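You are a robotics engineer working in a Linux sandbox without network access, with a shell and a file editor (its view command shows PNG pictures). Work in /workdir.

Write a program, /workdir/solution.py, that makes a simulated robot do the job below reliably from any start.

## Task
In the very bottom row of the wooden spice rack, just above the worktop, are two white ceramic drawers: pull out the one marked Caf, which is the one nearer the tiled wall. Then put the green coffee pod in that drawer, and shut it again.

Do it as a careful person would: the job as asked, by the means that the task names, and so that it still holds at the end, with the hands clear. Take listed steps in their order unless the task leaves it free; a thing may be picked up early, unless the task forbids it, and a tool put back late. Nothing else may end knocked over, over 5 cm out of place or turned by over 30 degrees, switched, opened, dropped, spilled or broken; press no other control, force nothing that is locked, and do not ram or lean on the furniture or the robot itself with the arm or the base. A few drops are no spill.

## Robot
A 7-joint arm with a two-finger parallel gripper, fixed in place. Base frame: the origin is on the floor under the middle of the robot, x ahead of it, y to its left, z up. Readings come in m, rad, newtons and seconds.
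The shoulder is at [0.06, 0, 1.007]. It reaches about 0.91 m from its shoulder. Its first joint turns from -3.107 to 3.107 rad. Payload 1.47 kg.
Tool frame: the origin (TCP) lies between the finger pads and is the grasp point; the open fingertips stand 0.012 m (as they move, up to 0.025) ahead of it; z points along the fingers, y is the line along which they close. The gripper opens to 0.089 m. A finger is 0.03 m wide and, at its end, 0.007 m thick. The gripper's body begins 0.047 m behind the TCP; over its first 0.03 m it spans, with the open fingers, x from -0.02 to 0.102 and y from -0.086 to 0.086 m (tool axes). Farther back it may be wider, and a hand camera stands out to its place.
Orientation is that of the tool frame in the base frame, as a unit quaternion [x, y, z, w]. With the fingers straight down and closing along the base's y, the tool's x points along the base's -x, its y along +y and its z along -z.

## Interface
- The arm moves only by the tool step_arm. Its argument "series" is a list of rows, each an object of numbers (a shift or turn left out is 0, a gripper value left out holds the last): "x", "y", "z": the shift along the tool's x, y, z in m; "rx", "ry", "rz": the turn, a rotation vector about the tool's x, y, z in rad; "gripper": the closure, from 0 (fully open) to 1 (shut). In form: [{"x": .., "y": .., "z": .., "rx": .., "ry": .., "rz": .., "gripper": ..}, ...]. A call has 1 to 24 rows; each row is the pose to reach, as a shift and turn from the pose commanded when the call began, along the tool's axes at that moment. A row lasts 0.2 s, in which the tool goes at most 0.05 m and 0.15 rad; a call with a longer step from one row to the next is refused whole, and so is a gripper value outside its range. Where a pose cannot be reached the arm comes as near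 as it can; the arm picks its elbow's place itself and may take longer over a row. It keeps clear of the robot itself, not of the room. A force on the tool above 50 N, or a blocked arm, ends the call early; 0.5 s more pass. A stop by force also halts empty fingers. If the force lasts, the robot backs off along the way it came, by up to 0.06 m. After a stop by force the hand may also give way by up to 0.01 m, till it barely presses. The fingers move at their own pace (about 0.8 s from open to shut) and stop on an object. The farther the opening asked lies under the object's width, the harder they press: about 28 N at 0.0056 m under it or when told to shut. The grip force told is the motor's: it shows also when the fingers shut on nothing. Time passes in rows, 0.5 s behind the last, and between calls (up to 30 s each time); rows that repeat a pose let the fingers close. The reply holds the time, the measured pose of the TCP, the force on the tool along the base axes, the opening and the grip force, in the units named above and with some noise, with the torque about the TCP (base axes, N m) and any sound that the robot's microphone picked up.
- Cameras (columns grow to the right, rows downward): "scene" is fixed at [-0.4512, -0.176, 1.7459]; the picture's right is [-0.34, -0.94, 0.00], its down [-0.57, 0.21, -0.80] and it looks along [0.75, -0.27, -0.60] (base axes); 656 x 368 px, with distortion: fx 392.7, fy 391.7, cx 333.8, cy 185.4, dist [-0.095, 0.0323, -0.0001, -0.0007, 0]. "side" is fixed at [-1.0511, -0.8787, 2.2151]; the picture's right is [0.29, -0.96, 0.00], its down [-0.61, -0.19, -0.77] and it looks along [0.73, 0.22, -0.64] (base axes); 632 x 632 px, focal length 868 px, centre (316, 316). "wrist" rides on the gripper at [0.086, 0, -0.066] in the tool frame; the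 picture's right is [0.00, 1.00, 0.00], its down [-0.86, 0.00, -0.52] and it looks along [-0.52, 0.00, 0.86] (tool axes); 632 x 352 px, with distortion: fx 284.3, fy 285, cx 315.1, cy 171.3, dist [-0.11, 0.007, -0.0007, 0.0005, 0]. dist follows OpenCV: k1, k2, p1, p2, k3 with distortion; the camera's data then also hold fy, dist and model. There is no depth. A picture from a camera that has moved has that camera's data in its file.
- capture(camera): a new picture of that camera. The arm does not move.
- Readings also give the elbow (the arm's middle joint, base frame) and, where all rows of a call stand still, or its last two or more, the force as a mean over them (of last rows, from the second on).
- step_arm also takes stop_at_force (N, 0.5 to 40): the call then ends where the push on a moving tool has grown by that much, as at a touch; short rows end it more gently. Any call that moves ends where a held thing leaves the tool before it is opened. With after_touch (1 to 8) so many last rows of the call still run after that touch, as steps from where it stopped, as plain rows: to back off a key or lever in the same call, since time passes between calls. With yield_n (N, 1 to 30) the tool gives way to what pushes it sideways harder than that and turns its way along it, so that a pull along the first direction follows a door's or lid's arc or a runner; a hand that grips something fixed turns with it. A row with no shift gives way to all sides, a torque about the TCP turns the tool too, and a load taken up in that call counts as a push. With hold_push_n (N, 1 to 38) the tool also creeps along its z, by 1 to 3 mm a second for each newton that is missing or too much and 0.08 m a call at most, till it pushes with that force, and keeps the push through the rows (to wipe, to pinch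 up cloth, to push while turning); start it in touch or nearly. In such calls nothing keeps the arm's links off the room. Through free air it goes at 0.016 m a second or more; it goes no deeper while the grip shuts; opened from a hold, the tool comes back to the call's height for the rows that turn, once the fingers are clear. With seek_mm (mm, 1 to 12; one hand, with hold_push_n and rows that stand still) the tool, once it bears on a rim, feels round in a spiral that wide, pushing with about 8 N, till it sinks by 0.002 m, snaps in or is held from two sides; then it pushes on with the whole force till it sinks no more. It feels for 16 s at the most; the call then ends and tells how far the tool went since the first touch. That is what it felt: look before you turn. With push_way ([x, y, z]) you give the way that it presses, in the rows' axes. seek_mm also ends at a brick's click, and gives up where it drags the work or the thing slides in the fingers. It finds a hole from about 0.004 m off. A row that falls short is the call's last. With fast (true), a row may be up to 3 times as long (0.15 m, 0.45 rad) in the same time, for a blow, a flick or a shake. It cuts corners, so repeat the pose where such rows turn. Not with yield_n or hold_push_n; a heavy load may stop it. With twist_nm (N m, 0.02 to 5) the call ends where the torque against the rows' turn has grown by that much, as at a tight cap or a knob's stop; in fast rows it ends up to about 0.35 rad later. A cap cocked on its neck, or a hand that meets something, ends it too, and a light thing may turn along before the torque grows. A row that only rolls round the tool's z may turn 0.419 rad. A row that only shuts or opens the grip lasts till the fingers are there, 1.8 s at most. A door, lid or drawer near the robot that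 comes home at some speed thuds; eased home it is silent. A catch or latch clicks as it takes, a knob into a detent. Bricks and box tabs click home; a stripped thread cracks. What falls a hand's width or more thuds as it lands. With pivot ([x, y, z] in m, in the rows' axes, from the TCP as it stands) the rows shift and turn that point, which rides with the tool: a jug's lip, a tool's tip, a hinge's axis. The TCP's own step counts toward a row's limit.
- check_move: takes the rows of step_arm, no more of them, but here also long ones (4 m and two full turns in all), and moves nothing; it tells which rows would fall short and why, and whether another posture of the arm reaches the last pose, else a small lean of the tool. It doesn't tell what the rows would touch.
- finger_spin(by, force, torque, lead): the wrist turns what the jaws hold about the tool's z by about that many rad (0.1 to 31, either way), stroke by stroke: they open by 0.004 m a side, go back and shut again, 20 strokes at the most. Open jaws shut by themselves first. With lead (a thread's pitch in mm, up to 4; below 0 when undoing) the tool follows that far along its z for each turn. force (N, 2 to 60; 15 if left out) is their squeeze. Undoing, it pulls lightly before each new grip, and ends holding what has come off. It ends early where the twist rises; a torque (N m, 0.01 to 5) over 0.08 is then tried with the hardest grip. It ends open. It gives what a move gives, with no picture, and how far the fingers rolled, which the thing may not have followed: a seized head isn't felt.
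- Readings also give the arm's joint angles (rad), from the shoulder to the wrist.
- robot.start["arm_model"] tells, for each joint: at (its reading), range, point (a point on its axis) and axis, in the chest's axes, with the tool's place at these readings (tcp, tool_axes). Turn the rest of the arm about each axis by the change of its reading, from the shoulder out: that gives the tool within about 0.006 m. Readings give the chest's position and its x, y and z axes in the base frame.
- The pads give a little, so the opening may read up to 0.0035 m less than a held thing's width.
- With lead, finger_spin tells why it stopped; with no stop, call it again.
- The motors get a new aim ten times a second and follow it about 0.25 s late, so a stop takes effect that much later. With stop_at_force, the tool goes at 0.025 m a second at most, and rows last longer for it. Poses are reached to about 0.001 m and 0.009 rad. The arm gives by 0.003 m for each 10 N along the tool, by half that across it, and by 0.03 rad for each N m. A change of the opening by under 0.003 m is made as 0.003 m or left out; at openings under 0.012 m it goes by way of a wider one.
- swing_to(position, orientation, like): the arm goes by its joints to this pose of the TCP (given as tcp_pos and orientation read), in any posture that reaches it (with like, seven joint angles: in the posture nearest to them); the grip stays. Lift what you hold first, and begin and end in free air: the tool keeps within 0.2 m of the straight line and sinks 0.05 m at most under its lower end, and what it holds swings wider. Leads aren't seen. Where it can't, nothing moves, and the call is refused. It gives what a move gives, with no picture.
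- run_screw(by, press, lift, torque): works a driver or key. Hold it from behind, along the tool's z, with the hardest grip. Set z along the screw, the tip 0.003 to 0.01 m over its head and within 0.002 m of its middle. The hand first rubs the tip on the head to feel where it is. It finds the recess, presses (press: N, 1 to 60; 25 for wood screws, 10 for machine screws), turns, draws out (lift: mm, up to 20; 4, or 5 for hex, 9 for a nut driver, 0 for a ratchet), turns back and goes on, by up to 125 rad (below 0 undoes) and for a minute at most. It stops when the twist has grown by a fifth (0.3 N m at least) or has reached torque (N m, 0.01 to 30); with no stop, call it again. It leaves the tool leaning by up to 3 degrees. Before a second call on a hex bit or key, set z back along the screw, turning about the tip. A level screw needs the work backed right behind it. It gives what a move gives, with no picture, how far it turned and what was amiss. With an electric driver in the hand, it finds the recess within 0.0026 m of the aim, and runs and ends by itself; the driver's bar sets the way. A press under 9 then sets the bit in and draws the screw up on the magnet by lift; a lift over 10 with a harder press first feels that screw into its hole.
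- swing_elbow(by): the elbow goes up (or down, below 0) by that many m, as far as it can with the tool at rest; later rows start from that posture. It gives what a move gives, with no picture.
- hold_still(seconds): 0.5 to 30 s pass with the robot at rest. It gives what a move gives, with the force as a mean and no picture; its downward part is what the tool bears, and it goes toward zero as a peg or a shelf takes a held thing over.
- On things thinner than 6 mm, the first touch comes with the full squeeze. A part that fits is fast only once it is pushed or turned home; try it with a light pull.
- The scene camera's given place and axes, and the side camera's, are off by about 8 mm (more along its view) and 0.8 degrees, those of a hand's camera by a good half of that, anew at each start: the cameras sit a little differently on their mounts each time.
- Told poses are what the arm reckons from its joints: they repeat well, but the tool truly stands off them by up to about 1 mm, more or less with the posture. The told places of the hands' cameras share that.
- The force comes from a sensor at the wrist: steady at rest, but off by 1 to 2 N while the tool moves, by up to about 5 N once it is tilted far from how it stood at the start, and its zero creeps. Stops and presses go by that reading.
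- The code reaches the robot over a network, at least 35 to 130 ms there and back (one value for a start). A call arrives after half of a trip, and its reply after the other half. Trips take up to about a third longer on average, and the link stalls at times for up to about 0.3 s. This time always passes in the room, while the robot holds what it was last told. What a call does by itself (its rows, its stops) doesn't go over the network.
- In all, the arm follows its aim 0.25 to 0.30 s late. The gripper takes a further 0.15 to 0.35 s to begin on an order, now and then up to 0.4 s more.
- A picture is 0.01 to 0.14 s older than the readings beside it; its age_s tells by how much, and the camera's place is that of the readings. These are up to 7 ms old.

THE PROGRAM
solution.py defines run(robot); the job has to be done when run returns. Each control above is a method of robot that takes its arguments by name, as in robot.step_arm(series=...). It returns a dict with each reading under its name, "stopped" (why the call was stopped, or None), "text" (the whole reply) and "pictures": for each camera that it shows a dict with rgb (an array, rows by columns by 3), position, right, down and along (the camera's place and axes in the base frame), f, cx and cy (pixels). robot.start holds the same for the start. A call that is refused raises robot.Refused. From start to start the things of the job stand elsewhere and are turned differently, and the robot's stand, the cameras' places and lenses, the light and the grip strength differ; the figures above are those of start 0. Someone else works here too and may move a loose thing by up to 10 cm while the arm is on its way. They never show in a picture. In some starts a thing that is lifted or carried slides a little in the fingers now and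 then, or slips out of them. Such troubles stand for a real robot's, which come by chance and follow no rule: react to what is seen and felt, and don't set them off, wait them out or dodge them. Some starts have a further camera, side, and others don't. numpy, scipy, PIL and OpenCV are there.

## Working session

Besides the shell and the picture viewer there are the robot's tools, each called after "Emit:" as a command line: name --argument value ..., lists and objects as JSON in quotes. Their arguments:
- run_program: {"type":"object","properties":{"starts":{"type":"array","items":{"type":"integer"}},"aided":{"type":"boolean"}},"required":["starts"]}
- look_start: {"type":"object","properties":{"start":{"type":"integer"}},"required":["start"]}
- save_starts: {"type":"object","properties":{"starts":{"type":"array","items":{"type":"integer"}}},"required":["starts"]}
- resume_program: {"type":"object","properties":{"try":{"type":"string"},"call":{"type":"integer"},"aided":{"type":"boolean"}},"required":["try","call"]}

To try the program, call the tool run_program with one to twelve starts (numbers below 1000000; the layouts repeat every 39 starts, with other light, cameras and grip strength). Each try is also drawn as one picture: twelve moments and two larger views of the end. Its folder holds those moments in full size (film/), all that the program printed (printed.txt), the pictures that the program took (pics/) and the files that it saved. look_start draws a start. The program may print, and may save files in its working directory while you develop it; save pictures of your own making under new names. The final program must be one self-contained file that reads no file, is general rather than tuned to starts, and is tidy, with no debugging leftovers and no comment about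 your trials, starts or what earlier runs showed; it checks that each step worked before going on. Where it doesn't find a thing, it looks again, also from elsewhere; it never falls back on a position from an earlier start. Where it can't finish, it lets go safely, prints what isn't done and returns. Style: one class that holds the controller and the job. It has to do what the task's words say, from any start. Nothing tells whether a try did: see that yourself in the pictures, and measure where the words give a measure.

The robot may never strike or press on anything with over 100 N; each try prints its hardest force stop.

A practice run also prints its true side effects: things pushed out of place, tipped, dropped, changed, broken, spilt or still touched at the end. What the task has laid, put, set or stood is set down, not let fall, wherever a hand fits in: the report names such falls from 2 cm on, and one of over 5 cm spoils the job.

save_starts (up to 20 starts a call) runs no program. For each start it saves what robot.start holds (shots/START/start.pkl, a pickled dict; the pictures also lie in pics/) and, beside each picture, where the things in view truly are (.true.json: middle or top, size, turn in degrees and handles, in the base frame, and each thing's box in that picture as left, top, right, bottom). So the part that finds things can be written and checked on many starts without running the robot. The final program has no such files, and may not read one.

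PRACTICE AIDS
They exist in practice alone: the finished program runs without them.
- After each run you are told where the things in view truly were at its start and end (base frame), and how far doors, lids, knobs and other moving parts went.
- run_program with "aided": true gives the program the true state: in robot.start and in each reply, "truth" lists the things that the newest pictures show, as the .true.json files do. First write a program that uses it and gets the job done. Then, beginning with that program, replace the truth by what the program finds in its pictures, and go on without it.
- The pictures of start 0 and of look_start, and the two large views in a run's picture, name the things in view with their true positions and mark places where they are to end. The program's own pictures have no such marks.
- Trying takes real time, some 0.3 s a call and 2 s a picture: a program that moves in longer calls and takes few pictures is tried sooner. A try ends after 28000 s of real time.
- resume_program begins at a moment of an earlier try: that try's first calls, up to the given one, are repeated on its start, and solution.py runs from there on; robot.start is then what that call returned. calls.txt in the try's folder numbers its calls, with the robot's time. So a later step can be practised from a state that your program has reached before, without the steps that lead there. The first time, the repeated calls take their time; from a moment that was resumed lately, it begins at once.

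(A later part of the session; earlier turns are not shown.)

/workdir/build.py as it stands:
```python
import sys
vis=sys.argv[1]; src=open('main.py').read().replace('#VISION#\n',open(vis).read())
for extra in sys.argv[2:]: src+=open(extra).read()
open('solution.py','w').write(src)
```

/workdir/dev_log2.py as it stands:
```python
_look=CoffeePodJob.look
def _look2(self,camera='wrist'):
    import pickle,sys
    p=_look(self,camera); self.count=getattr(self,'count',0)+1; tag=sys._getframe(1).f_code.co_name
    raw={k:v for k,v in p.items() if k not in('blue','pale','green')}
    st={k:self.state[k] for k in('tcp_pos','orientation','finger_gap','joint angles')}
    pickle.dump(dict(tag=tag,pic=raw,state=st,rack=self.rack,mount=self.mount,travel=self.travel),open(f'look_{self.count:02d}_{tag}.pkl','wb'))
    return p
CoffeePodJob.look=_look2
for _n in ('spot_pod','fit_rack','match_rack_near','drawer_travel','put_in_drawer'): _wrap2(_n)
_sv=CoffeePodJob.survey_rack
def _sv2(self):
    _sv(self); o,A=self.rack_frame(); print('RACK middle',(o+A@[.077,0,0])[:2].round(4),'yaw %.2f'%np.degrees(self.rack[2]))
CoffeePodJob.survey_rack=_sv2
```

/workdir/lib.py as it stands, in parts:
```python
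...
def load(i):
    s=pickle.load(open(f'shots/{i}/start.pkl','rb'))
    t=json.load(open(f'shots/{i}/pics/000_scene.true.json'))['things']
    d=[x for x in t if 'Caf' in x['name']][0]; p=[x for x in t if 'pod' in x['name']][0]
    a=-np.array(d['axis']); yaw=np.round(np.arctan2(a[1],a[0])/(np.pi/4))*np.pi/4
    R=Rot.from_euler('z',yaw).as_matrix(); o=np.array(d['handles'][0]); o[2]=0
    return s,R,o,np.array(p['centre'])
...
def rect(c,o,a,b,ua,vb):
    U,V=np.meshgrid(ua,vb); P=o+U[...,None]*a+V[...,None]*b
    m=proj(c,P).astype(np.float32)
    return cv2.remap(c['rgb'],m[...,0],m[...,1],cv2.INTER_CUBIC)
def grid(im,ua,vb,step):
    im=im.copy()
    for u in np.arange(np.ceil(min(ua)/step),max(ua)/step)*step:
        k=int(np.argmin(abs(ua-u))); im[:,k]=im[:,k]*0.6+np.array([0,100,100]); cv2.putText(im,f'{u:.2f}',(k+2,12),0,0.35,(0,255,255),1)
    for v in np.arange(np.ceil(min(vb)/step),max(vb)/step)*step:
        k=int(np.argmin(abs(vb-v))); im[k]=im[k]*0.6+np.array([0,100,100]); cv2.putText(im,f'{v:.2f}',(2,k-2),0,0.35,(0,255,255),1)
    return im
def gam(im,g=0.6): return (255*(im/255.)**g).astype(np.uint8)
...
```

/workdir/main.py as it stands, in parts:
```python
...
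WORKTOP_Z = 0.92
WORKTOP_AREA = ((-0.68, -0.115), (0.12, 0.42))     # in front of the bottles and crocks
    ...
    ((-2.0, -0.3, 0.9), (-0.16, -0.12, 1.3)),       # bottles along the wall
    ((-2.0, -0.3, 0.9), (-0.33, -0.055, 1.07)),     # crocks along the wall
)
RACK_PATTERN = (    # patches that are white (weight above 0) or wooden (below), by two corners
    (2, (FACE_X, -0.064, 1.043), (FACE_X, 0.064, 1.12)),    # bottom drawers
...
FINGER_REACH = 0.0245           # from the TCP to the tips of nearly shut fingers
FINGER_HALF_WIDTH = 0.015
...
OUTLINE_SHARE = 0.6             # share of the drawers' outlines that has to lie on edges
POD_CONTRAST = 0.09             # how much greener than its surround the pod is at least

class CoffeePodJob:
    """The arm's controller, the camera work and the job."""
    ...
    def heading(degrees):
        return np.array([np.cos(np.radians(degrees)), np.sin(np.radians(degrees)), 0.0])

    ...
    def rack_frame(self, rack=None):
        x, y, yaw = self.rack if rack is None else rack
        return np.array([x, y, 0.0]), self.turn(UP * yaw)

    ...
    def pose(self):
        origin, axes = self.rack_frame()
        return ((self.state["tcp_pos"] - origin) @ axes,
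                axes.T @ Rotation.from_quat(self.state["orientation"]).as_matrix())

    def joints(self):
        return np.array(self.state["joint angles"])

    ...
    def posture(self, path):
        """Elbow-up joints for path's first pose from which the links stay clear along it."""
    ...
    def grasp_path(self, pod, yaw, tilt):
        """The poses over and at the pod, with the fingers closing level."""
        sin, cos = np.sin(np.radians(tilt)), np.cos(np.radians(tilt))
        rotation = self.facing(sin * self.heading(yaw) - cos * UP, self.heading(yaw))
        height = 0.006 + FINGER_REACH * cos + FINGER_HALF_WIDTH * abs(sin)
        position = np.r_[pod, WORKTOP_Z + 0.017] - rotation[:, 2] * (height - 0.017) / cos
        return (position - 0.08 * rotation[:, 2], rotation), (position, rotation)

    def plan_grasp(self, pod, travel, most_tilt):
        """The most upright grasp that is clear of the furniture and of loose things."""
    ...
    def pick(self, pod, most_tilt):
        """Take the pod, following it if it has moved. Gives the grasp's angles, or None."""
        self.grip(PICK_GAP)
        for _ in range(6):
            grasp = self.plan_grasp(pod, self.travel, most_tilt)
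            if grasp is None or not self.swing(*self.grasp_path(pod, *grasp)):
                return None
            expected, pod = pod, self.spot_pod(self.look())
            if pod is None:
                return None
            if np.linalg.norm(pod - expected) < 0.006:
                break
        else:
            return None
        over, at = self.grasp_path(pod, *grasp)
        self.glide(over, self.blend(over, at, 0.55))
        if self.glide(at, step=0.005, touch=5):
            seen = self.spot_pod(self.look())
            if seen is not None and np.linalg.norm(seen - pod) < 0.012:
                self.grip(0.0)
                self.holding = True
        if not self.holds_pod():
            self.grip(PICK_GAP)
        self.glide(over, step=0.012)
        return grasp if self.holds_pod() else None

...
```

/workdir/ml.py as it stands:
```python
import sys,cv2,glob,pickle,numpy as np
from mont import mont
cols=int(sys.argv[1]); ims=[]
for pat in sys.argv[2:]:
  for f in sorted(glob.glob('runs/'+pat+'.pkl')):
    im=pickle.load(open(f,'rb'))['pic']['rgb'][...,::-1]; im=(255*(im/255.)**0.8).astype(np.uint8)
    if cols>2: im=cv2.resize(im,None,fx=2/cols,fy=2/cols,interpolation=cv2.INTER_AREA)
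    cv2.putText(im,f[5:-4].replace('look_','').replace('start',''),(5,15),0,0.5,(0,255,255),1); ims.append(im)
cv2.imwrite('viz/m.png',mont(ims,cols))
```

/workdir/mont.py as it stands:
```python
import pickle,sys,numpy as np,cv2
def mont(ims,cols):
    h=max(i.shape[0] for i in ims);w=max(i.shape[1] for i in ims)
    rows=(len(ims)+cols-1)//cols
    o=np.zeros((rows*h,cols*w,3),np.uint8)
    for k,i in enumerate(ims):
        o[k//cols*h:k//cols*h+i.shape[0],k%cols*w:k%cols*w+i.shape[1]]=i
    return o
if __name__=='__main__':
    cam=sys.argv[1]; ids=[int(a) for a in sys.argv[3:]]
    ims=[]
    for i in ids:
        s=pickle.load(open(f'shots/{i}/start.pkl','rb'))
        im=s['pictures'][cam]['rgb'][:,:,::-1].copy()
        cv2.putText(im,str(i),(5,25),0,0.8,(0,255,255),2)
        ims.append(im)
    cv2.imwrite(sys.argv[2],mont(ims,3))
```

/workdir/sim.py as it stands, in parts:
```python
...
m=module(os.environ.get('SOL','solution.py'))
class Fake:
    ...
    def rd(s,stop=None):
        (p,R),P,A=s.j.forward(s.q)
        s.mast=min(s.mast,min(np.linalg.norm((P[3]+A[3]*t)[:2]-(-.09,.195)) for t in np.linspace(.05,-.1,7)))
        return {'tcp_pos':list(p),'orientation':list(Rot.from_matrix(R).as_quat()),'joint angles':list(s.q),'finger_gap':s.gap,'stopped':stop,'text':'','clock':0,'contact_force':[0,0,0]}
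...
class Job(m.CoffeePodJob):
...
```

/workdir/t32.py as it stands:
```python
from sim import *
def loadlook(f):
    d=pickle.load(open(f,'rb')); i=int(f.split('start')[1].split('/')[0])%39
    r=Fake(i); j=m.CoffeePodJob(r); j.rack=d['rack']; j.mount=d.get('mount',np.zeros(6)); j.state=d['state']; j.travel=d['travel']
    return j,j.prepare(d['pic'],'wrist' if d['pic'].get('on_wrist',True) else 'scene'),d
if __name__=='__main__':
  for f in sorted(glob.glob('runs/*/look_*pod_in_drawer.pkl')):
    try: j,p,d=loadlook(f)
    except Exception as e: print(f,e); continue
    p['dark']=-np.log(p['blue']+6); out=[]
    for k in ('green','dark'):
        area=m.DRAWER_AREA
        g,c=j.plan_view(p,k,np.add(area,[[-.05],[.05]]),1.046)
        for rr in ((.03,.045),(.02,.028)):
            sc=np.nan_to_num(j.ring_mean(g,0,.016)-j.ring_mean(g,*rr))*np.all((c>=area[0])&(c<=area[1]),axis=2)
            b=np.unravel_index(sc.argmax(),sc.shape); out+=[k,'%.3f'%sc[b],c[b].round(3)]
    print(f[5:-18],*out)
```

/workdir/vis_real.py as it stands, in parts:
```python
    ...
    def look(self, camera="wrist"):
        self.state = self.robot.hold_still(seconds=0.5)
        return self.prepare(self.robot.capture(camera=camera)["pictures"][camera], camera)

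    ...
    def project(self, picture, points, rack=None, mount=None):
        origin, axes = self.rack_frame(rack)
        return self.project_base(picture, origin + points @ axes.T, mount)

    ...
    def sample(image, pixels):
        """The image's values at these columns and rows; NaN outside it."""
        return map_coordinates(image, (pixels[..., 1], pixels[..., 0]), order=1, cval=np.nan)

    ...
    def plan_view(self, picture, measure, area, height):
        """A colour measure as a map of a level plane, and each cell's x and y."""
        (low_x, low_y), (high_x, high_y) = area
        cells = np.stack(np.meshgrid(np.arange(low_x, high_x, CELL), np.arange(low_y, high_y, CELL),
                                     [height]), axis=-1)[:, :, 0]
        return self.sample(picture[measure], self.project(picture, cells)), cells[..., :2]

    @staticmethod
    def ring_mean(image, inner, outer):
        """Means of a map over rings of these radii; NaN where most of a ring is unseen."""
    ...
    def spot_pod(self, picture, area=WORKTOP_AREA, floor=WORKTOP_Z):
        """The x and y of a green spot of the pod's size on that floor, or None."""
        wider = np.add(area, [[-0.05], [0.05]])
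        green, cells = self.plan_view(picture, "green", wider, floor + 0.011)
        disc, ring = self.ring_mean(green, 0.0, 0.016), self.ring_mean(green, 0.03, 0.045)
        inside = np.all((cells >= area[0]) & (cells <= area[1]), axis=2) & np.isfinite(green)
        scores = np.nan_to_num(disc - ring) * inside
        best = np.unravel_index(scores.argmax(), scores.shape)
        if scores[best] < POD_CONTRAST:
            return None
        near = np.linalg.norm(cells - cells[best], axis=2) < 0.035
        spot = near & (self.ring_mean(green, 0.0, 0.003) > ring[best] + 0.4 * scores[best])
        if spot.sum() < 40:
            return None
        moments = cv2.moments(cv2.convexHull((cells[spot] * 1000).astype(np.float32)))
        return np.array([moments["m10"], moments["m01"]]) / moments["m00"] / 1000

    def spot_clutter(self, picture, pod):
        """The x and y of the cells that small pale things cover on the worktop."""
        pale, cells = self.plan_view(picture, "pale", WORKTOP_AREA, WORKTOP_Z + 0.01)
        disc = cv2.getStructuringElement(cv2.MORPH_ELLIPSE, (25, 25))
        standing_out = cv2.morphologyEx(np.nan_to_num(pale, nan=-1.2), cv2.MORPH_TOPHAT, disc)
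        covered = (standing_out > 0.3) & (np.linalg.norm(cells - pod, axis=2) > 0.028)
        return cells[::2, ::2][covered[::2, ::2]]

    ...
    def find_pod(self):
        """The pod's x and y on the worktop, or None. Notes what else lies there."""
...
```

View /workdir/viz/m.png

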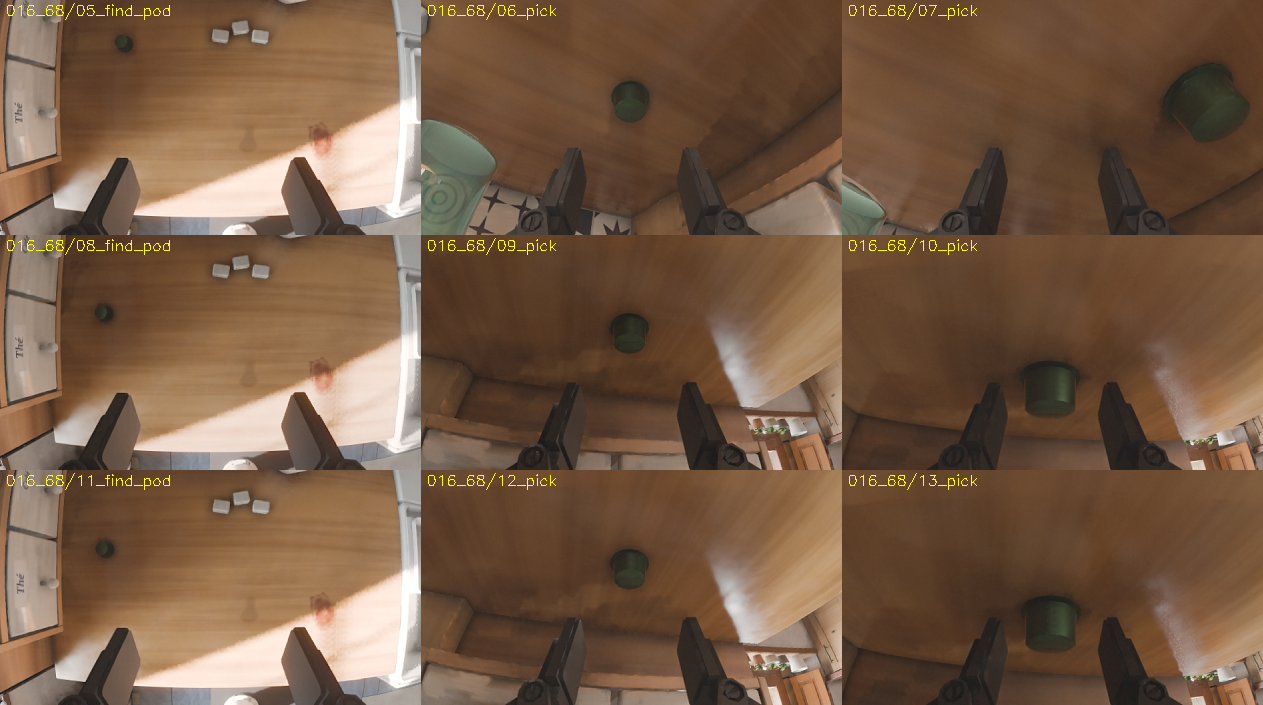

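```bash
cd /workdir && python3 - <<'E'
s=open('main.py').read()
s=s.replace("expected, pod = pod, self.spot_pod(self.look())","expected, pod = pod, self.spot_pod_near(pod, 0.12)")
s=s.replace("seen = self.spot_pod(self.look())","seen = self.spot_pod_near(pod, 0.03)")
open('main.py','w').write(s)
v=open('vis_real.py').read()
v=v.replace('''        """A colour measure as a map of a level plane, and each cell's x and y."""''','''        """A map of a colour measure on a level plane, NaN at grazing sight, and the cells' x, y."""''')
v=v.replace('''        return self.sample(picture[measure], self.project(picture, cells)), cells[..., :2]
''','''        origin, axes = self.rack_frame()
        sight = (picture["position"] - origin) @ axes - cells
        steep = sight[..., 2] > 0.25 * np.linalg.norm(sight, axis=2)
        values = self.sample(picture[measure], self.project(picture, cells))
        return np.where(steep, values, np.nan), cells[..., :2]
''')
v=v.replace('''    def spot_clutter(''','''    def spot_pod_near(self, place, span):
        return self.spot_pod(self.look(), np.clip([place - span, place + span], *WORKTOP_AREA))

    def spot_clutter(''')
open('vis_real.py','w').write(v)
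E
python3 build.py vis_real.py
cat > t33.py <<'E'
from t32 import *
import sys
def scores(j,p,area,floor=.92):
    wider=np.add(area,[[-.05],[.05]]); g,c=j.plan_view(p,'green',wider,floor+.011)
    sc=np.nan_to_num(j.ring_mean(g,0,.016)-j.ring_mean(g,.03,.045))*(np.all((c>=area[0])&(c<=area[1]),axis=2)&np.isfinite(g))
    b=np.unravel_index(sc.argmax(),sc.shape); far=np.linalg.norm(c-c[b],axis=2)>.045; s2=sc*far; b2=np.unravel_index(s2.argmax(),sc.shape)
    return sc[b],c[b],s2[b2],c[b2]
if __name__=='__main__':
  for d in sorted(sum([glob.glob('runs/'+a) for a in sys.argv[1:]],[])):
    out=[]
    for f in sorted(glob.glob(d+'/look_*.pkl')):
        if 'find_pod' in f or 'pick' in f or 'near' in f:
            j,p,_=loadlook(f); a,b,c,e=scores(j,p,m.WORKTOP_AREA)
            out.append(f"{'F' if 'find' in f else 'p'}{a:.2f}/{c:.2f}"+(str(e.round(2)) if c>.06 else '')+(str(b.round(2)) if a<.12 else ''))
        if 'in_drawer' in f:
            j,p,_=loadlook(f); out.append('D%.2f'%scores(j,p,m.DRAWER_AREA,1.035)[0])
    print(d[5:],*out)
E
python3 t33.py '014*' '016*'
```

```text
014_start1 F0.17/0.05 p0.21/0.02 p0.24/0.02 p0.20/0.02 D0.19
014_start24 F0.05/0.04[-0.47  0.23] F0.19/0.04 p0.16/0.02 p0.27/0.02 F0.05/0.04[-0.47  0.23] F0.20/0.04 p0.17/0.07[-0.55  0.2 ] p0.12/0.10[-0.56  0.22] D0.03 F0.04/0.04[-0.47  0.23] F0.21/0.04 p0.17/0.07[-0.56  0.21] p0.12/0.09[-0.57  0.23] D0.05 F0.04/0.04[-0.47  0.23] F0.04/0.04[-0.56  0.21] F0.04/0.04[-0.55  0.21] F0.07/0.04[-0.57  0.2 ] F0.03/0.02[0.12 0.37]
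014_start8 F0.18/0.04 p0.20/0.03 p0.18/0.03 F0.19/0.04 p0.20/0.03 p0.18/0.03 F0.23/0.04 p0.23/0.05 p0.20/0.03 D0.21
016_start1 F0.18/0.05 p0.23/0.03 p0.20/0.04 D0.18
016_start12 F0.26/0.06[-0.48  0.23] p0.23/0.02 p0.18/0.02 D0.19
016_start39 F0.23/0.07[-0.48  0.24] p0.22/0.04 p0.20/0.03 D0.19
016_start42 F0.21/0.05 p0.22/0.04 p0.18/0.04 D0.21
016_start44 F0.26/0.05 p0.25/0.03 p0.04/0.04[-0.18  0.25] F0.24/0.06 p0.25/0.03 p0.21/0.03 D0.21
016_start48 F0.25/0.05 p0.25/0.01 p0.22/0.02 D0.22
016_start59 F0.22/0.07[-0.48  0.23] p0.25/0.05 p0.24/0.07[-0.57  0.2 ] p0.21/0.08[-0.58  0.23] D0.21
016_start60 F0.20/0.07[-0.47  0.24] p0.20/0.03 p0.19/0.04 D0.18
016_start61 F0.25/0.06[-0.48  0.24] p0.25/0.03 p0.23/0.02 D0.23
016_start64 F0.22/0.06 p0.23/0.03 p0.20/0.04 F0.21/0.06 p0.20/0.03 p0.20/0.04 D0.20
016_start65 F0.23/0.04 p0.22/0.06 p0.20/0.05 D0.19
016_start68 F0.18/0.05 p0.20/0.03 p0.20/0.03 F0.18/0.05 p0.18/0.03 p0.16/0.06 F0.16/0.05 p0.18/0.03 p0.17/0.06[0.01 0.18] F0.17/0.06 p0.19/0.03 p0.16/0.06 F0.17/0.05 p0.19/0.03 p0.16/0.05 F0.18/0.05 p0.18/0.03 p0.16/0.06
```

```bash
cd /workdir && cat > t34.py <<'E'
from t33 import *
T=[];F=[]
for f in sorted(glob.glob('runs/01[46]*/look_*.pkl')):
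    if 'find_pod' in f or 'pick' in f or 'near' in f or 'in_drawer' in f:
        j,p,d=loadlook(f); area,fl=(m.DRAWER_AREA,1.035) if 'in_drawer' in f else (m.WORKTOP_AREA,.92)
        a,b,c,e=scores(j,p,area,fl)
        p['red']=np.where(np.isfinite(p['green']),np.log(cv2.GaussianBlur(p['rgb'][...,0].astype(np.float32),(0,0),.8)+6),np.nan)
        g,cells=j.plan_view(p,'red',np.add(area,[[-.05],[.05]]),fl+.011); dk=j.ring_mean(g,.03,.045)-j.ring_mean(g,0,.016)
        at=lambda x: dk[np.unravel_index(np.linalg.norm(cells-x,axis=2).argmin(),dk.shape)]
        (T if a>.11 else F).append((round(float(a),3),round(float(at(b)),2),f[5:-4].replace('look_','').replace('start',''))); F.append((round(float(c),3),round(float(at(e)),2),f[5:-4].replace('look_','').replace('start','')))
print('true, least dark',sorted(T,key=lambda t:t[1])[:8]); print('true, least green',sorted(T)[:5]); print('false greenest',sorted(F)[::-1][:12]); print('false & dark',sorted([x for x in F if x[1]>.15])[::-1][:8])
E
python3 t34.py; python3 ml.py 3 '014_start24/look_0[5-9]*' '014_start24/look_1[0-4]*' '014_start24/look_2[45]*'
```

```text
true, least dark [(0.186, 0.19, '014_1/11_pod_in_drawer'), (0.184, 0.19, '016_1/10_pod_in_drawer'), (0.206, 0.21, '016_59/11_pod_in_drawer'), (0.186, 0.22, '016_60/09_pick'), (0.21, 0.24, '014_8/16_pod_in_drawer'), (0.184, 0.24, '016_60/10_pod_in_drawer'), (0.213, 0.27, '016_44/13_pod_in_drawer'), (0.202, 0.28, '016_64/13_pod_in_drawer')]
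true, least green [(0.123, 0.48, '014_24/19_pick'), (0.125, 0.5, '014_24/14_pick'), (0.155, 0.32, '016_68/10_pick'), (0.157, 0.66, '014_24/09_pick'), (0.16, 0.68, '016_68/11_find_pod')]
false greenest [(0.1, 0.17, '014_24/14_pick'), (0.086, -0.06, '014_24/19_pick'), (0.075, -0.16, '016_59/10_pick'), (0.074, 0.06, '014_24/18_pick'), (0.074, -0.17, '016_39/05_find_pod'), (0.072, 0.04, '014_24/13_pick'), (0.072, -0.13, '016_60/05_find_pod'), (0.071, -0.0, '014_24/24_find_pod'), (0.071, -0.16, '016_59/05_find_pod'), (0.065, -0.07, '016_59/09_pick'), (0.065, -0.14, '016_12/05_find_pod'), (0.061, 0.23, '016_68/13_pick')]
false & dark [(0.1, 0.17, '014_24/14_pick'), (0.061, 0.23, '016_68/13_pick'), (0.059, 0.23, '016_68/10_pick'), (0.055, 0.24, '016_68/22_pick'), (0.055, 0.23, '016_68/16_pick'), (0.054, 0.23, '016_68/19_pick'), (0.045, 0.26, '014_24/20_pod_in_drawer'), (0.039, 0.37, '016_44/09_pick')]
```

View /workdir/viz/m.png

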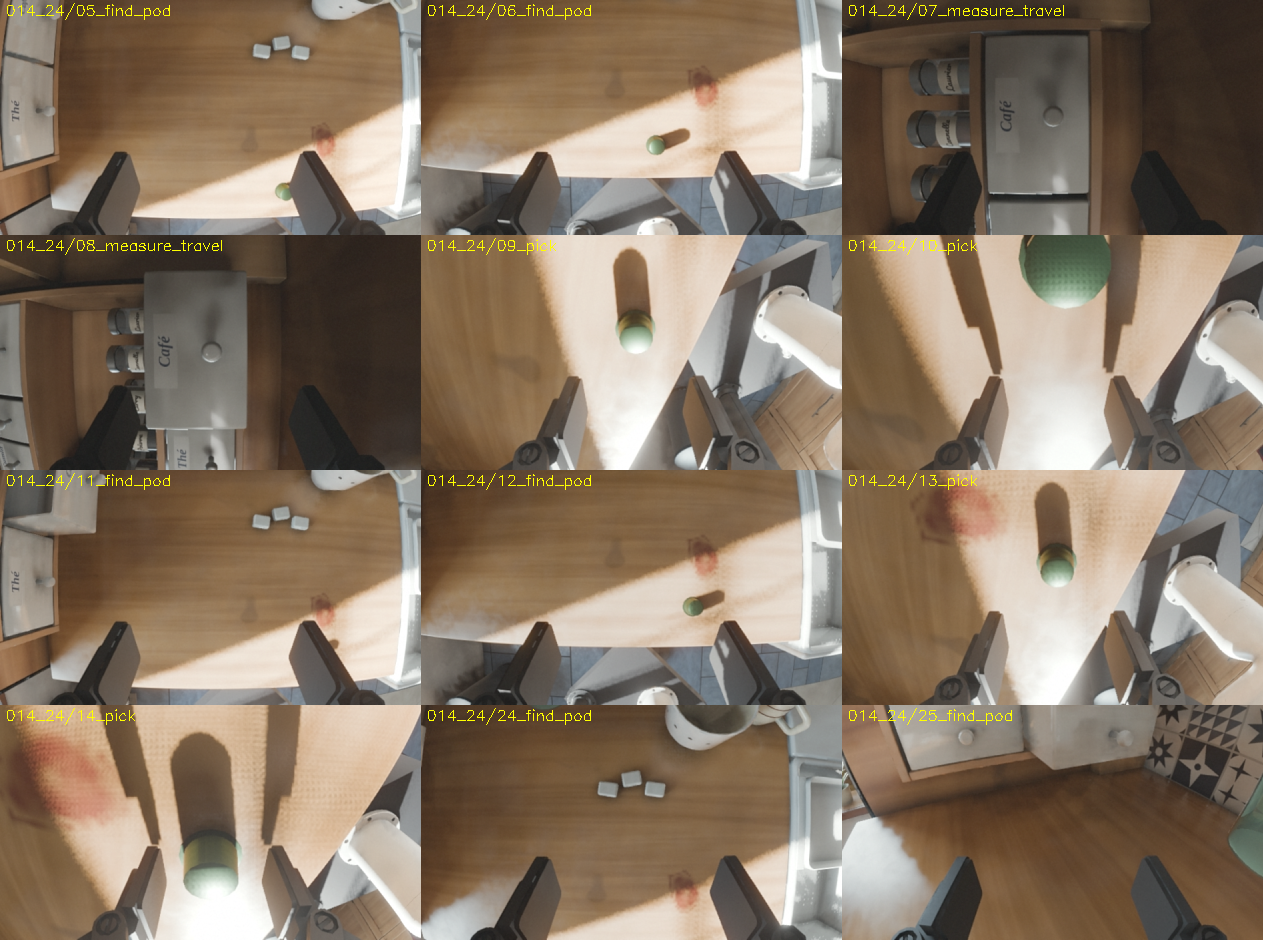

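```bash
cd /workdir && sed -i "s/    sc=np.nan_to_num(j.ring_mean(g,0,.016)/    g=np.maximum(g,np.nanmedian(g))\n    sc=np.nan_to_num(j.ring_mean(g,0,.016)/" t33.py && python3 t33.py '014*' '016*'
```

```text
014_start1 F0.14/0.04 p0.19/0.02 p0.23/0.02 p0.18/0.02 D0.18
014_start24 F0.03/0.02[-0.41  0.34] F0.17/0.02 p0.14/0.02 p0.25/0.02 F0.02/0.02[-0.66 -0.11] F0.19/0.02 p0.15/0.02 p0.11/0.02[-0.51  0.33] D0.01 F0.02/0.02[0.01 0.26] F0.19/0.02 p0.15/0.02 p0.11/0.02[-0.51  0.34] D0.04 F0.02/0.02[0.01 0.26] F0.02/0.02[0.01 0.28] F0.01/0.01[0.01 0.28] F0.02/0.02[-0.43 -0.04] F0.02/0.02[-0.03  0.23]
014_start8 F0.18/0.02 p0.19/0.02 p0.18/0.02 F0.18/0.02 p0.20/0.02 p0.18/0.02 F0.22/0.02 p0.22/0.02 p0.19/0.02 D0.20
016_start1 F0.15/0.04 p0.21/0.02 p0.18/0.03 D0.18
016_start12 F0.25/0.02 p0.22/0.02 p0.17/0.01 D0.19
016_start39 F0.23/0.01 p0.22/0.02 p0.18/0.02 D0.19
016_start42 F0.20/0.03 p0.22/0.03 p0.17/0.03 D0.21
016_start44 F0.24/0.02 p0.24/0.02 p0.04/0.02[-0.19  0.2 ] F0.23/0.01 p0.24/0.02 p0.19/0.02 D0.21
016_start48 F0.24/0.02 p0.25/0.01 p0.21/0.01 D0.22
016_start59 F0.22/0.02 p0.25/0.02 p0.23/0.01 p0.19/0.01 D0.20
016_start60 F0.16/0.02 p0.20/0.03 p0.18/0.03 D0.18
016_start61 F0.24/0.02 p0.25/0.01 p0.21/0.01 D0.23
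016_start64 F0.22/0.02 p0.23/0.03 p0.16/0.03 F0.16/0.02 p0.18/0.03 p0.18/0.03 D0.20
016_start65 F0.17/0.02 p0.19/0.02 p0.16/0.02 D0.19
016_start68 F0.15/0.02 p0.20/0.02 p0.19/0.03 F0.14/0.02 p0.17/0.02 p0.15/0.03 F0.12/0.02 p0.17/0.02 p0.16/0.03 F0.14/0.02 p0.18/0.02 p0.16/0.03 F0.13/0.02 p0.18/0.02 p0.15/0.03 F0.14/0.02 p0.17/0.02 p0.15/0.03
```

```bash
cd /workdir && python3 - <<'E'
s=open('main.py').read()
s=s.replace("POD_CONTRAST = 0.09             #","POD_CONTRAST = 0.065            #")
open('main.py','w').write(s)
v=open('vis_real.py').read()
v=v.replace('''        disc, ring = self.ring_mean(green, 0.0, 0.016)''','''        if np.isnan(green).all():
            return None
        green = np.maximum(green, np.nanmedian(green))      # red stains count as plain surround
        disc, ring = self.ring_mean(green, 0.0, 0.016)''')
open('vis_real.py','w').write(v)
E
python3 build.py vis_real.py
cat > t35.py <<'E'
from t32 import *
from mont import mont
ims=[]
for d in sorted(glob.glob('runs/016*'))[:12]:
    f=sorted(glob.glob(d+'/look_*find_pod.pkl'))[0]; j,p,_=loadlook(f); pod=j.spot_pod(p)
    i=int(d.split('start')[1]); F=Fake(i%39); true=((F.pod-F.o)@F.R)[:2]
    h=sorted(glob.glob(d+'/look_*pick.pkl'))[0]; j2,p2,_=loadlook(h); hov=j2.spot_pod(p2)
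    o,A=j2.rack_frame()
    print(i,(pod-true).round(4),'hover in base',((o+A@np.r_[hov,0]-F.pod)@F.R)[:2].round(4))
    c=j.spot_clutter(p,pod); im=p['rgb'][...,::-1].copy()
    for u in j.project(p,np.c_[c,np.full(len(c),.93)]): cv2.circle(im,tuple(u.astype(int).tolist()),1,(255,0,255),-1)
    cv2.putText(im,str(i),(5,20),0,.7,(0,255,255),2); ims.append(cv2.resize(im,None,fx=2/3,fy=2/3,interpolation=cv2.INTER_AREA))
cv2.imwrite('viz/m.png',mont(ims,3))
E
python3 t35.py
```

```text
1 [0.0002 0.001 ] hover in base [0.     0.0005]
12 [ 0.0038 -0.0008] hover in base [-0.003   0.0008]
39 [0.0018 0.0002] hover in base [ 0.0002 -0.0005]
42 [0.0005 0.0013] hover in base [-0.0002  0.0038]
44 [ 0.0013 -0.    ] hover in base [-0.0004 -0.0005]
48 [ 0.0024 -0.0024] hover in base [ 0.0022 -0.0005]
59 [0.0017 0.0005] hover in base [-0.0528 -0.0466]
60 [0.0007 0.0001] hover in base [-0.0011 -0.0004]
61 [-0.0001 -0.0013] hover in base [ 0. -0.]
64 [0.0011 0.0024] hover in base [-0.0008  0.0007]
65 [ 0.0019 -0.0008] hover in base [0.0006 0.0003]
68 [-0.0007  0.0009] hover in base [0.0002 0.0012]
```

View /workdir/viz/m.png

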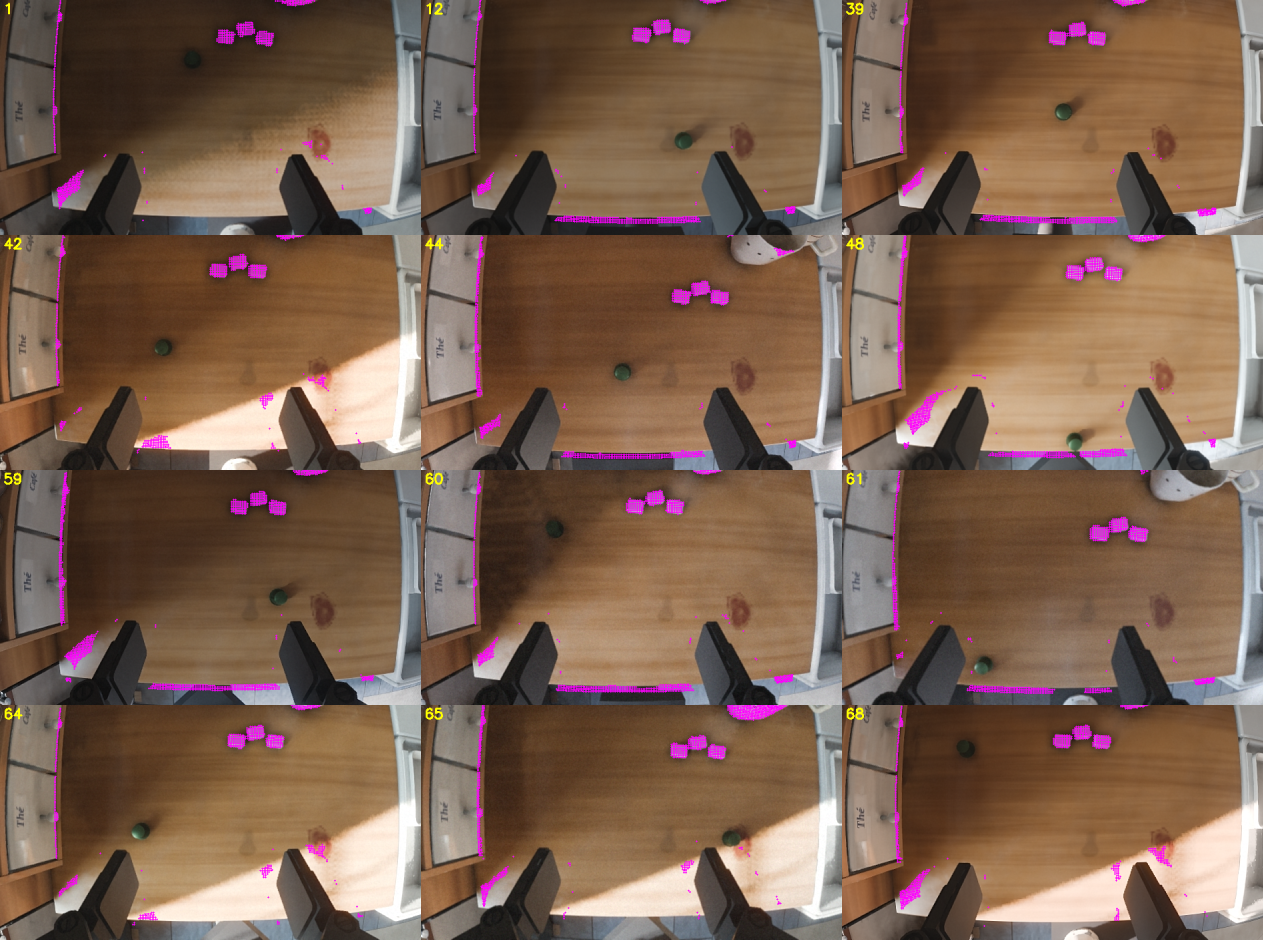

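```bash
cd /workdir && python3 - <<'E'
from lib import *
from mont import mont
ims=[]; rows=[]
for i in range(30):
    s,R,o,pod=load(i); T=json.load(open(f'shots/{i}/pics/000_side.true.json'))['things']
    tb=[((np.array(t['centre'])-o)@R)[:2] for t in T if 'tablet' in t['name']]
    rows.append((i,np.mean(tb,axis=0).round(3) if tb else None,((pod-o)@R)[:2].round(2)))
print({t['name'] for t in T}); print(*[f'{a}:{b}{c}' for a,b,c in rows])
for i in (1,5,22,26,24,4,6,17):
    s,R,o,pod=load(i); xs=np.arange(-.75,.05,.0025); ys=np.arange(.15,-.3,-.0025)
    im=gam(rect(s['pictures']['side'],o+[0,0,.99],R[:,0],R[:,1],xs,ys))[...,::-1].copy(); im=grid(im,xs,ys,.1); cv2.putText(im,str(i),(5,170),0,.6,(0,255,255),2); ims.append(im)
cv2.imwrite('viz/m.png',mont(ims,4))
E
```

```text
{'spice jar', 'ceramic drawer marked Sauge', 'coffee pod', 'ceramic drawer marked Caf', 'ceramic drawer marked Cumin'}
0:None[-0.28  0.16] 1:None[-0.22  0.04] 2:None[-0.33  0.26] 3:None[-0.15  0.16] 4:None[-0.43  0.32] 5:None[-0.24  0.22] 6:None[-0.4   0.27] 7:None[-0.23  0.3 ] 8:None[-0.09  0.03] 9:None[-0.31  0.38] 10:None[-0.38  0.24] 11:None[-0.17  0.1 ] 12:None[-0.38  0.23] 13:None[-0.22  0.19] 14:None[-0.35  0.34] 15:None[-0.12  0.12] 16:None[-0.09  0.23] 17:None[-0.4   0.22] 18:None[-0.13  0.23] 19:None[-0.32  0.05] 20:None[-0.41  0.2 ] 21:None[-0.09  0.04] 22:None[-0.11  0.35] 23:None[-0.11  0.29] 24:None[-0.43  0.34] 25:None[-0.1   0.19] 26:None[-0.5   0.22] 27:None[-0.23  0.16] 28:None[-0.3   0.24] 29:None[-0.06  0.  ]
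```

View /workdir/viz/m.png

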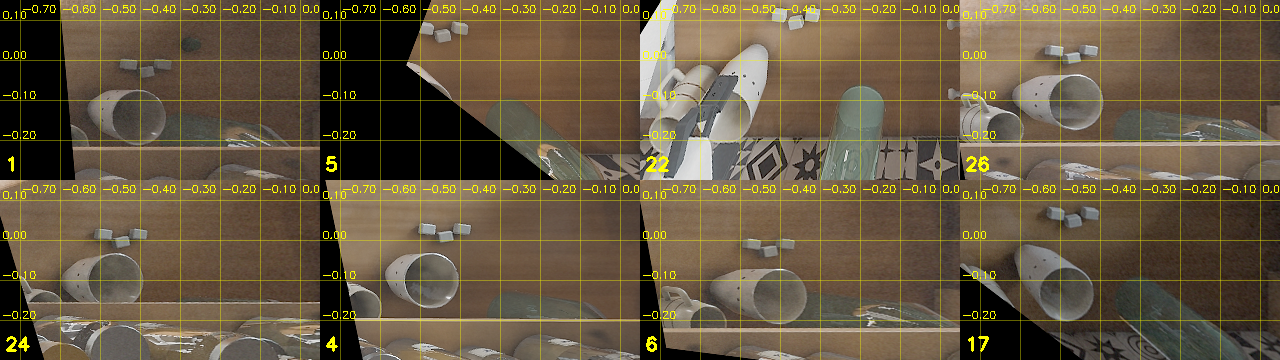

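```bash
cd /workdir && python3 - <<'E'
from t32 import *
from mont import mont
ims=[]
for f in ('016_start44/look_05_find_pod','016_start61/look_05_find_pod','016_start65/look_05_find_pod','014_start24/look_24_find_pod'):
    j,p,d=loadlook('runs/'+f+'.pkl'); o,A=j.rack_frame()
    for z in (.92,1.02):
        xs=np.arange(-.72,-.25,.0015); ys=np.arange(.15,-.2,-.0015)
        im=gam(rect(p,o+[0,0,z],A[:,0],A[:,1],xs,ys))[...,::-1].copy(); im=grid(im,xs,ys,.05); cv2.putText(im,f[4:11]+' %.2f'%z,(5,225),0,.5,(0,255,255),1); ims.append(im)
cv2.imwrite('viz/m.png',mont(ims,4))
E
```

```text
(no output)
```

View /workdir/viz/m.png

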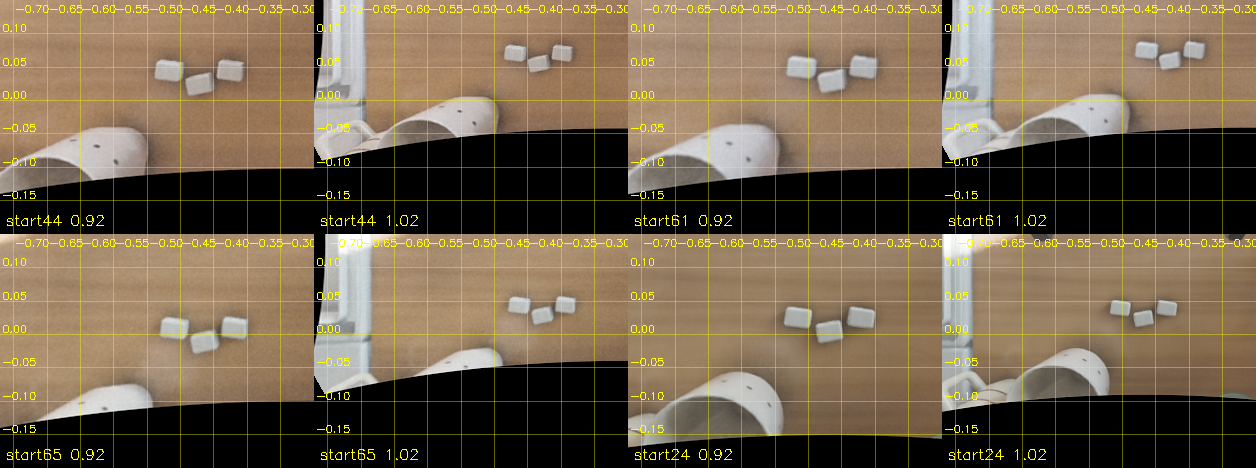

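```bash
cd /workdir && python3 - <<'E'
s=open('main.py').read()
s=s.replace('''    ((-2.0, -0.3, 0.9), (-0.33, -0.055, 1.07)),     # crocks along the wall
''','''    ((-2.0, -0.3, 0.9), (-0.33, -0.055, 1.07)),     # crocks along the wall
    ((-2.0, -0.3, 0.9), (-0.45, -0.005, 1.07)),
''')
open('main.py','w').write(s)
f=open('sim.py').read().replace("    def spot_clutter","    def spot_pod_near(s,*a): return s.spot_pod(None)\n    def spot_clutter"); open('sim.py','w').write(f)
E
python3 build.py vis_real.py
cat > t36.py <<'E'
from sim import *
for i in map(int,sys.argv[1:]):
    f=Fake(i); j=Job(f); j.rack=f.rack; j.surveyed=True; f.gap=.06; j.state=f.rd(); print('layout',i)
    xs=np.r_[np.arange(-.62,-.2,.06),np.arange(-.2,.09,.02)]
    for y in (.39,.3,.2,.12,.06,.02,-.02,-.05,-.08,-.1):
        row=''
        for x in xs:
            p=np.array([x,y]); g=j.plan_grasp(p,.085,20)
            if g: row+='  . '
            else:
                g=j.plan_grasp(p,0,60); row+=' %3d'%g[1] if g else '  X '
        print('%5.2f'%y,row,flush=True)
    print('     ',''.join('%4d'%round(x*100) for x in xs))
E
(python3 t36.py 29 > a.txt & python3 t36.py 8 > b.txt; wait; cat a.txt b.txt)
```

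```text
layout 29
 0.39   .   .   .   .   .   .   .   .   .   .   .   .   .   .   .   .   .   .   .   .   .   . 
 0.30   .   .   .   .   .   .   .   .   .   .   .   .   .   .   .   .   .   .   .   .   .   . 
 0.20   .   .   .   .   .   .   .   .   .   .   .   .   .   .   .   .   .   60  60  X   X   X 
 0.12   .   .   .   .   .   .   .   .   .   .   .   .   .   .   .   .  -20  60  60  X   X   X 
 0.06   .   .   .   .   .   .   .   .   .   .   .   .   .    0   0 -10 -20  50  60  X   X   X 
 0.02   50  50  50  50  .   .   .   .   .   .   .    0   0   0 -20 -20  60  60  60  X   X   X 
-0.02   X   X   X   60  .   .   .   .   .   .   .   10  10 -10 -10 -20  60  60  X   X   X   X 
-0.05   X   X   X   X   X   60  .   .   .   .   .   .  -10 -10 -20 -20 -20  50  60  X   X   X 
-0.08   X   X   X   X   X   X   .   .   .   .  -20  20  20 -20 -20 -20 -20  50  60  X   X   X 
-0.10   X   X   X   X   X   X   50  50  50  50  50 -20  20  20  20 -20  50  60  60  X   X   X 
       -62 -56 -50 -44 -38 -32 -26 -20 -18 -16 -14 -12 -10  -8  -6  -4  -2   0   2   4   6   8
layout 8
 0.39   .   .   .   .   .   .   .   .   .   .   .   .   .   .   .   .   .   .   .   .   .   . 
 0.30   .   .   .   .   .   .   .   .   .   .   .   .   .   .   .   .   .   .   .   .   .   40
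 0.20   .   .   .   .   .   .   .   .   .   .   .   .   .   .   .   .   .   60  60  X   X   X 
 0.12   .   .   .   .   .   .   .   .   .   .   .   .   .   .   .   .  -20  60  60  X   X   X 
 0.06   .   .   .   .   .   .   .   .   .   .   .   .   .  -10 -10 -10 -20  50  60  X   X   X 
 0.02   50  50  50  50  .   .   .   .   .   .   .   10 -10 -10 -10 -20  60  60  60  X   X   X 
-0.02   X   X   X   60  .   .   .   .   .   .   .  -20 -20 -20 -20 -20  60  60  X   X   X   X 
-0.05   X   X   X   X   60  60  .   .   .   .   .  -20 -20 -20  30  30  40  50  60  X   X   X 
-0.08   X   X   X   X   X   X   .   .   .   50  30  30  30  30  30  30  50  60  60  X   X   X 
-0.10   X   X   X   X   X   X   50  50  50  50  50  30  30  30  30  40  50  60  60  X   X   X 
       -62 -56 -50 -44 -38 -32 -26 -20 -18 -16 -14 -12 -10  -8  -6  -4  -2   0   2   4   6   8
```

```bash
cd /workdir && python3 - <<'E'
s=open('main.py').read()
old=s[s.index("        height = 0.006 + FINGER_REACH * cos"):s.index("        return (position - 0.08 * rotation[:, 2], rotation)")]
new='''        height = WORKTOP_Z + 0.006 + FINGER_HALF_WIDTH * abs(sin)
        tips = np.r_[pod, height] + 0.01 * sin * self.heading(yaw)
        position = tips - FINGER_REACH * rotation[:, 2]
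'''
s=s.replace(old,new)
open('main.py','w').write(s)
E
cat > dev_steep.py <<'E'
_pg=CoffeePodJob.plan_grasp
def _pg2(self,pod,travel,most):
    if most==60 and abs(pod[0]+.086)<.01 and abs(pod[1]-.03)<.007:
        for yaw in (330,315,345,300):
            if self.posture(self.grasp_path(pod,yaw,60)) is not None: print('STEEP',yaw); return yaw,60
    return _pg(self,pod,travel,most)
CoffeePodJob.plan_grasp=_pg2
E
python3 build.py vis_real.py dev_log.py dev_log2.py dev_steep.py
```

```text
(no output)
```

Emit:
run_program --starts '[68,47]'

```text
start 68: the program ran to its end; ended at 172 s after 112 calls; force stops 0; side effects: none; picture: runs/017_start68/film.png
truly, at the start (base frame, m): ceramic drawer marked Caf middle [0.499, -0.6, 1.069], slid to 0.0 (shut 0.0, open 0.085); coffee pod middle [0.36, -0.597, 0.932], turned 60.0 degrees; spice jar middle [0.475, -0.395, 1.182], turned -94.0 degrees; ceramic drawer marked Cumin middle [0.498, -0.401, 1.413], slid to 0.0 (shut 0.0, open 0.085); spice jar middle [0.478, -0.456, 1.182], turned -95.0 degrees; ceramic drawer marked Sauge middle [0.498, -0.48, 1.413], slid to 0.0 (shut 0.0, open 0.085); spice jar middle [0.527, -0.393, 1.182], turned -93.0 degrees; spice jar middle [0.474, -0.521, 1.182], turned -95.0 degrees
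truly, at the end (base frame, m): ceramic drawer marked Caf middle [0.499, -0.6, 1.069], slid to -0.0 (shut 0.0, open 0.085); coffee pod middle [0.515, -0.638, 1.047], turned 34.0 degrees; spice jar middle [0.475, -0.395, 1.182], turned -94.0 degrees; spice jar middle [0.478, -0.456, 1.182], turned -95.0 degrees; spice jar middle [0.474, -0.521, 1.182], turned -95.0 degrees; spice jar middle [0.527, -0.393, 1.182], turned -93.0 degrees; ceramic drawer marked Th middle [0.499, -0.441, 1.069], slid to 0.0 (shut 0.0, open 0.085); spice jar middle [0.474, -0.585, 1.182], turned -103.0 degrees; dishwasher tablet middle [0.138, -0.61, 0.928], turned 172.0 degrees; spice jar middle [0.527, -0.46, 1.182], turned -77.0 degrees; spice jar middle [0.528, -0.521, 1.182], turned -98.0 degrees; dishwasher tablet middle [0.093, -0.63, 0.928], turned -169.0 degrees; dishwasher tablet middle [0.048, -0.61, 0.928], turned 173.0 degrees; ceramic drawer marked Cumin middle [0.498, -0.401, 1.413], slid to 0.0 (shut 0.0, open 0.085); spice jar middle [0.479, -0.644, 1.182], turned -103.0 degrees; ceramic drawer marked Sauge middle [0.498, -0.48, 1.413], slid to 0.0 (shut 0.0, open 0.085)
truly, parts that move: ceramic drawer marked Caf slides from 0 (shut) to 85 (open) mm: 0 at the start, 0 to 85 on the way, -0 at the end; ceramic drawer marked Cumin slides from 0 (shut) to 85 (open) mm: 0 at the start, 0 to 0 on the way, 0 at the end; ceramic drawer marked Sauge slides from 0 (shut) to 85 (open) mm: 0 at the start, 0 to 0 on the way, 0 at the end; ceramic drawer marked Th slides from 0 (shut) to 85 (open) mm: 0 at the start, 0 to 0 on the way, 0 at the end; ceramic drawer marked Tilleul slides from 0 (shut) to 85 (open) mm: 0 at the start, 0 to 0 on the way, 0 at the end; ceramic drawer marked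 Sel slides from 0 (shut) to 85 (open) mm: 0 at the start, 0 to 0 on the way, 0 at the end
RACK middle [ 0.4998 -0.5992] yaw 0.06
! glide 156.7 [-0.0104  0.006   1.0655] False heard: thud | stopped in row 18: the force on the tool changed by as much

start 47: the program ran to its end; ended at 164 s after 106 calls; force stops 0; side effects: none; picture: runs/017_start47/film.png
truly, at the start (base frame, m): ceramic drawer marked Caf middle [0.399, -0.7, 1.069], slid to 0.0 (shut 0.0, open 0.085); coffee pod middle [0.236, -0.67, 0.932], turned -173.0 degrees; spice jar middle [0.375, -0.495, 1.182], turned -94.0 degrees; ceramic drawer marked Cumin middle [0.398, -0.501, 1.413], slid to 0.0 (shut 0.0, open 0.085); microwave timer dial middle [0.564, -0.321, 1.351], turned to -0.0 degrees (shut 0.0, open 300.0); spice jar middle [0.427, -0.493, 1.182], turned -93.0 degrees; microwave power dial middle [0.564, -0.321, 1.466], turned to 180.0 degrees (shut 0.0, open 180.0); spice jar middle [0.378, -0.556, 1.182], turned -95.0 degrees; ceramic drawer marked Sauge middle [0.398, -0.58, 1.413], slid to 0.0 (shut 0.0, open 0.085); oven temperature dial middle [0.588, -0.299, 1.129], turned to 0.0 degrees (shut 0.0, open 260.0); spice jar middle [0.427, -0.56, 1.182], turned -77.0 degrees; ceramic drawer marked Sel middle [0.399, -0.541, 1.534], slid to 0.0 (shut 0.0, open 0.085); ceramic drawer marked Th middle [0.399, -0.541, 1.069], slid to 0.0 (shut 0.0, open 0.085); spice jar middle [0.374, -0.621, 1.182], turned -95.0 degrees
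truly, at the end (base frame, m): ceramic drawer marked Caf middle [0.399, -0.7, 1.069], slid to 0.0 (shut 0.0, open 0.085); coffee pod middle [0.405, -0.737, 1.047], turned 166.0 degrees; spice jar middle [0.375, -0.495, 1.182], turned -94.0 degrees; spice jar middle [0.378, -0.556, 1.182], turned -95.0 degrees; spice jar middle [0.374, -0.621, 1.182], turned -95.0 degrees; spice jar middle [0.427, -0.493, 1.182], turned -93.0 degrees; ceramic drawer marked Th middle [0.399, -0.541, 1.069], slid to 0.0 (shut 0.0, open 0.085); dishwasher tablet middle [0.053, -0.71, 0.928], turned 172.0 degrees; spice jar middle [0.374, -0.685, 1.182], turned -103.0 degrees; spice jar middle [0.427, -0.56, 1.182], turned -77.0 degrees; dishwasher tablet middle [-0.037, -0.71, 0.928], turned 173.0 degrees; dishwasher tablet middle [0.008, -0.73, 0.928], turned -169.0 degrees; spice jar middle [0.428, -0.621, 1.182], turned -98.0 degrees; ceramic drawer marked Cumin middle [0.398, -0.501, 1.413], slid to 0.0 (shut 0.0, open 0.085); spice jar middle [0.379, -0.744, 1.182], turned -103.0 degrees; ceramic drawer marked Sauge middle [0.398, -0.58, 1.413], slid to 0.0 (shut 0.0, open 0.085)
truly, parts that move: ceramic drawer marked Caf slides from 0 (shut) to 85 (open) mm: 0 at the start, 0 to 85 on the way, 0 at the end; ceramic drawer marked Cumin slides from 0 (shut) to 85 (open) mm: 0 at the start, 0 to 0 on the way, 0 at the end; microwave timer dial turns from 0 (shut) to 300 (open) degrees: -0 at the start, -0 to -0 on the way, -0 at the end; microwave power dial turns from 0 (shut) to 180 (open) degrees: 180 at the start, 180 to 180 on the way, 180 at the end; ceramic drawer marked Sauge slides from 0 (shut) to 85 (open) mm: 0 at the start, 0 to 0 on the way, 0 at the end; oven temperature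 dial turns from 0 (shut) to 260 (open) degrees: 0 at the start, 0 to 0 on the way, 0 at the end; ceramic drawer marked Sel slides from 0 (shut) to 85 (open) mm: 0 at the start, 0 to 0 on the way, 0 at the end; ceramic drawer marked Th slides from 0 (shut) to 85 (open) mm: 0 at the start, 0 to 0 on the way, 0 at the end
RACK middle [ 0.4    -0.6987] yaw 0.01
STEEP 330
```

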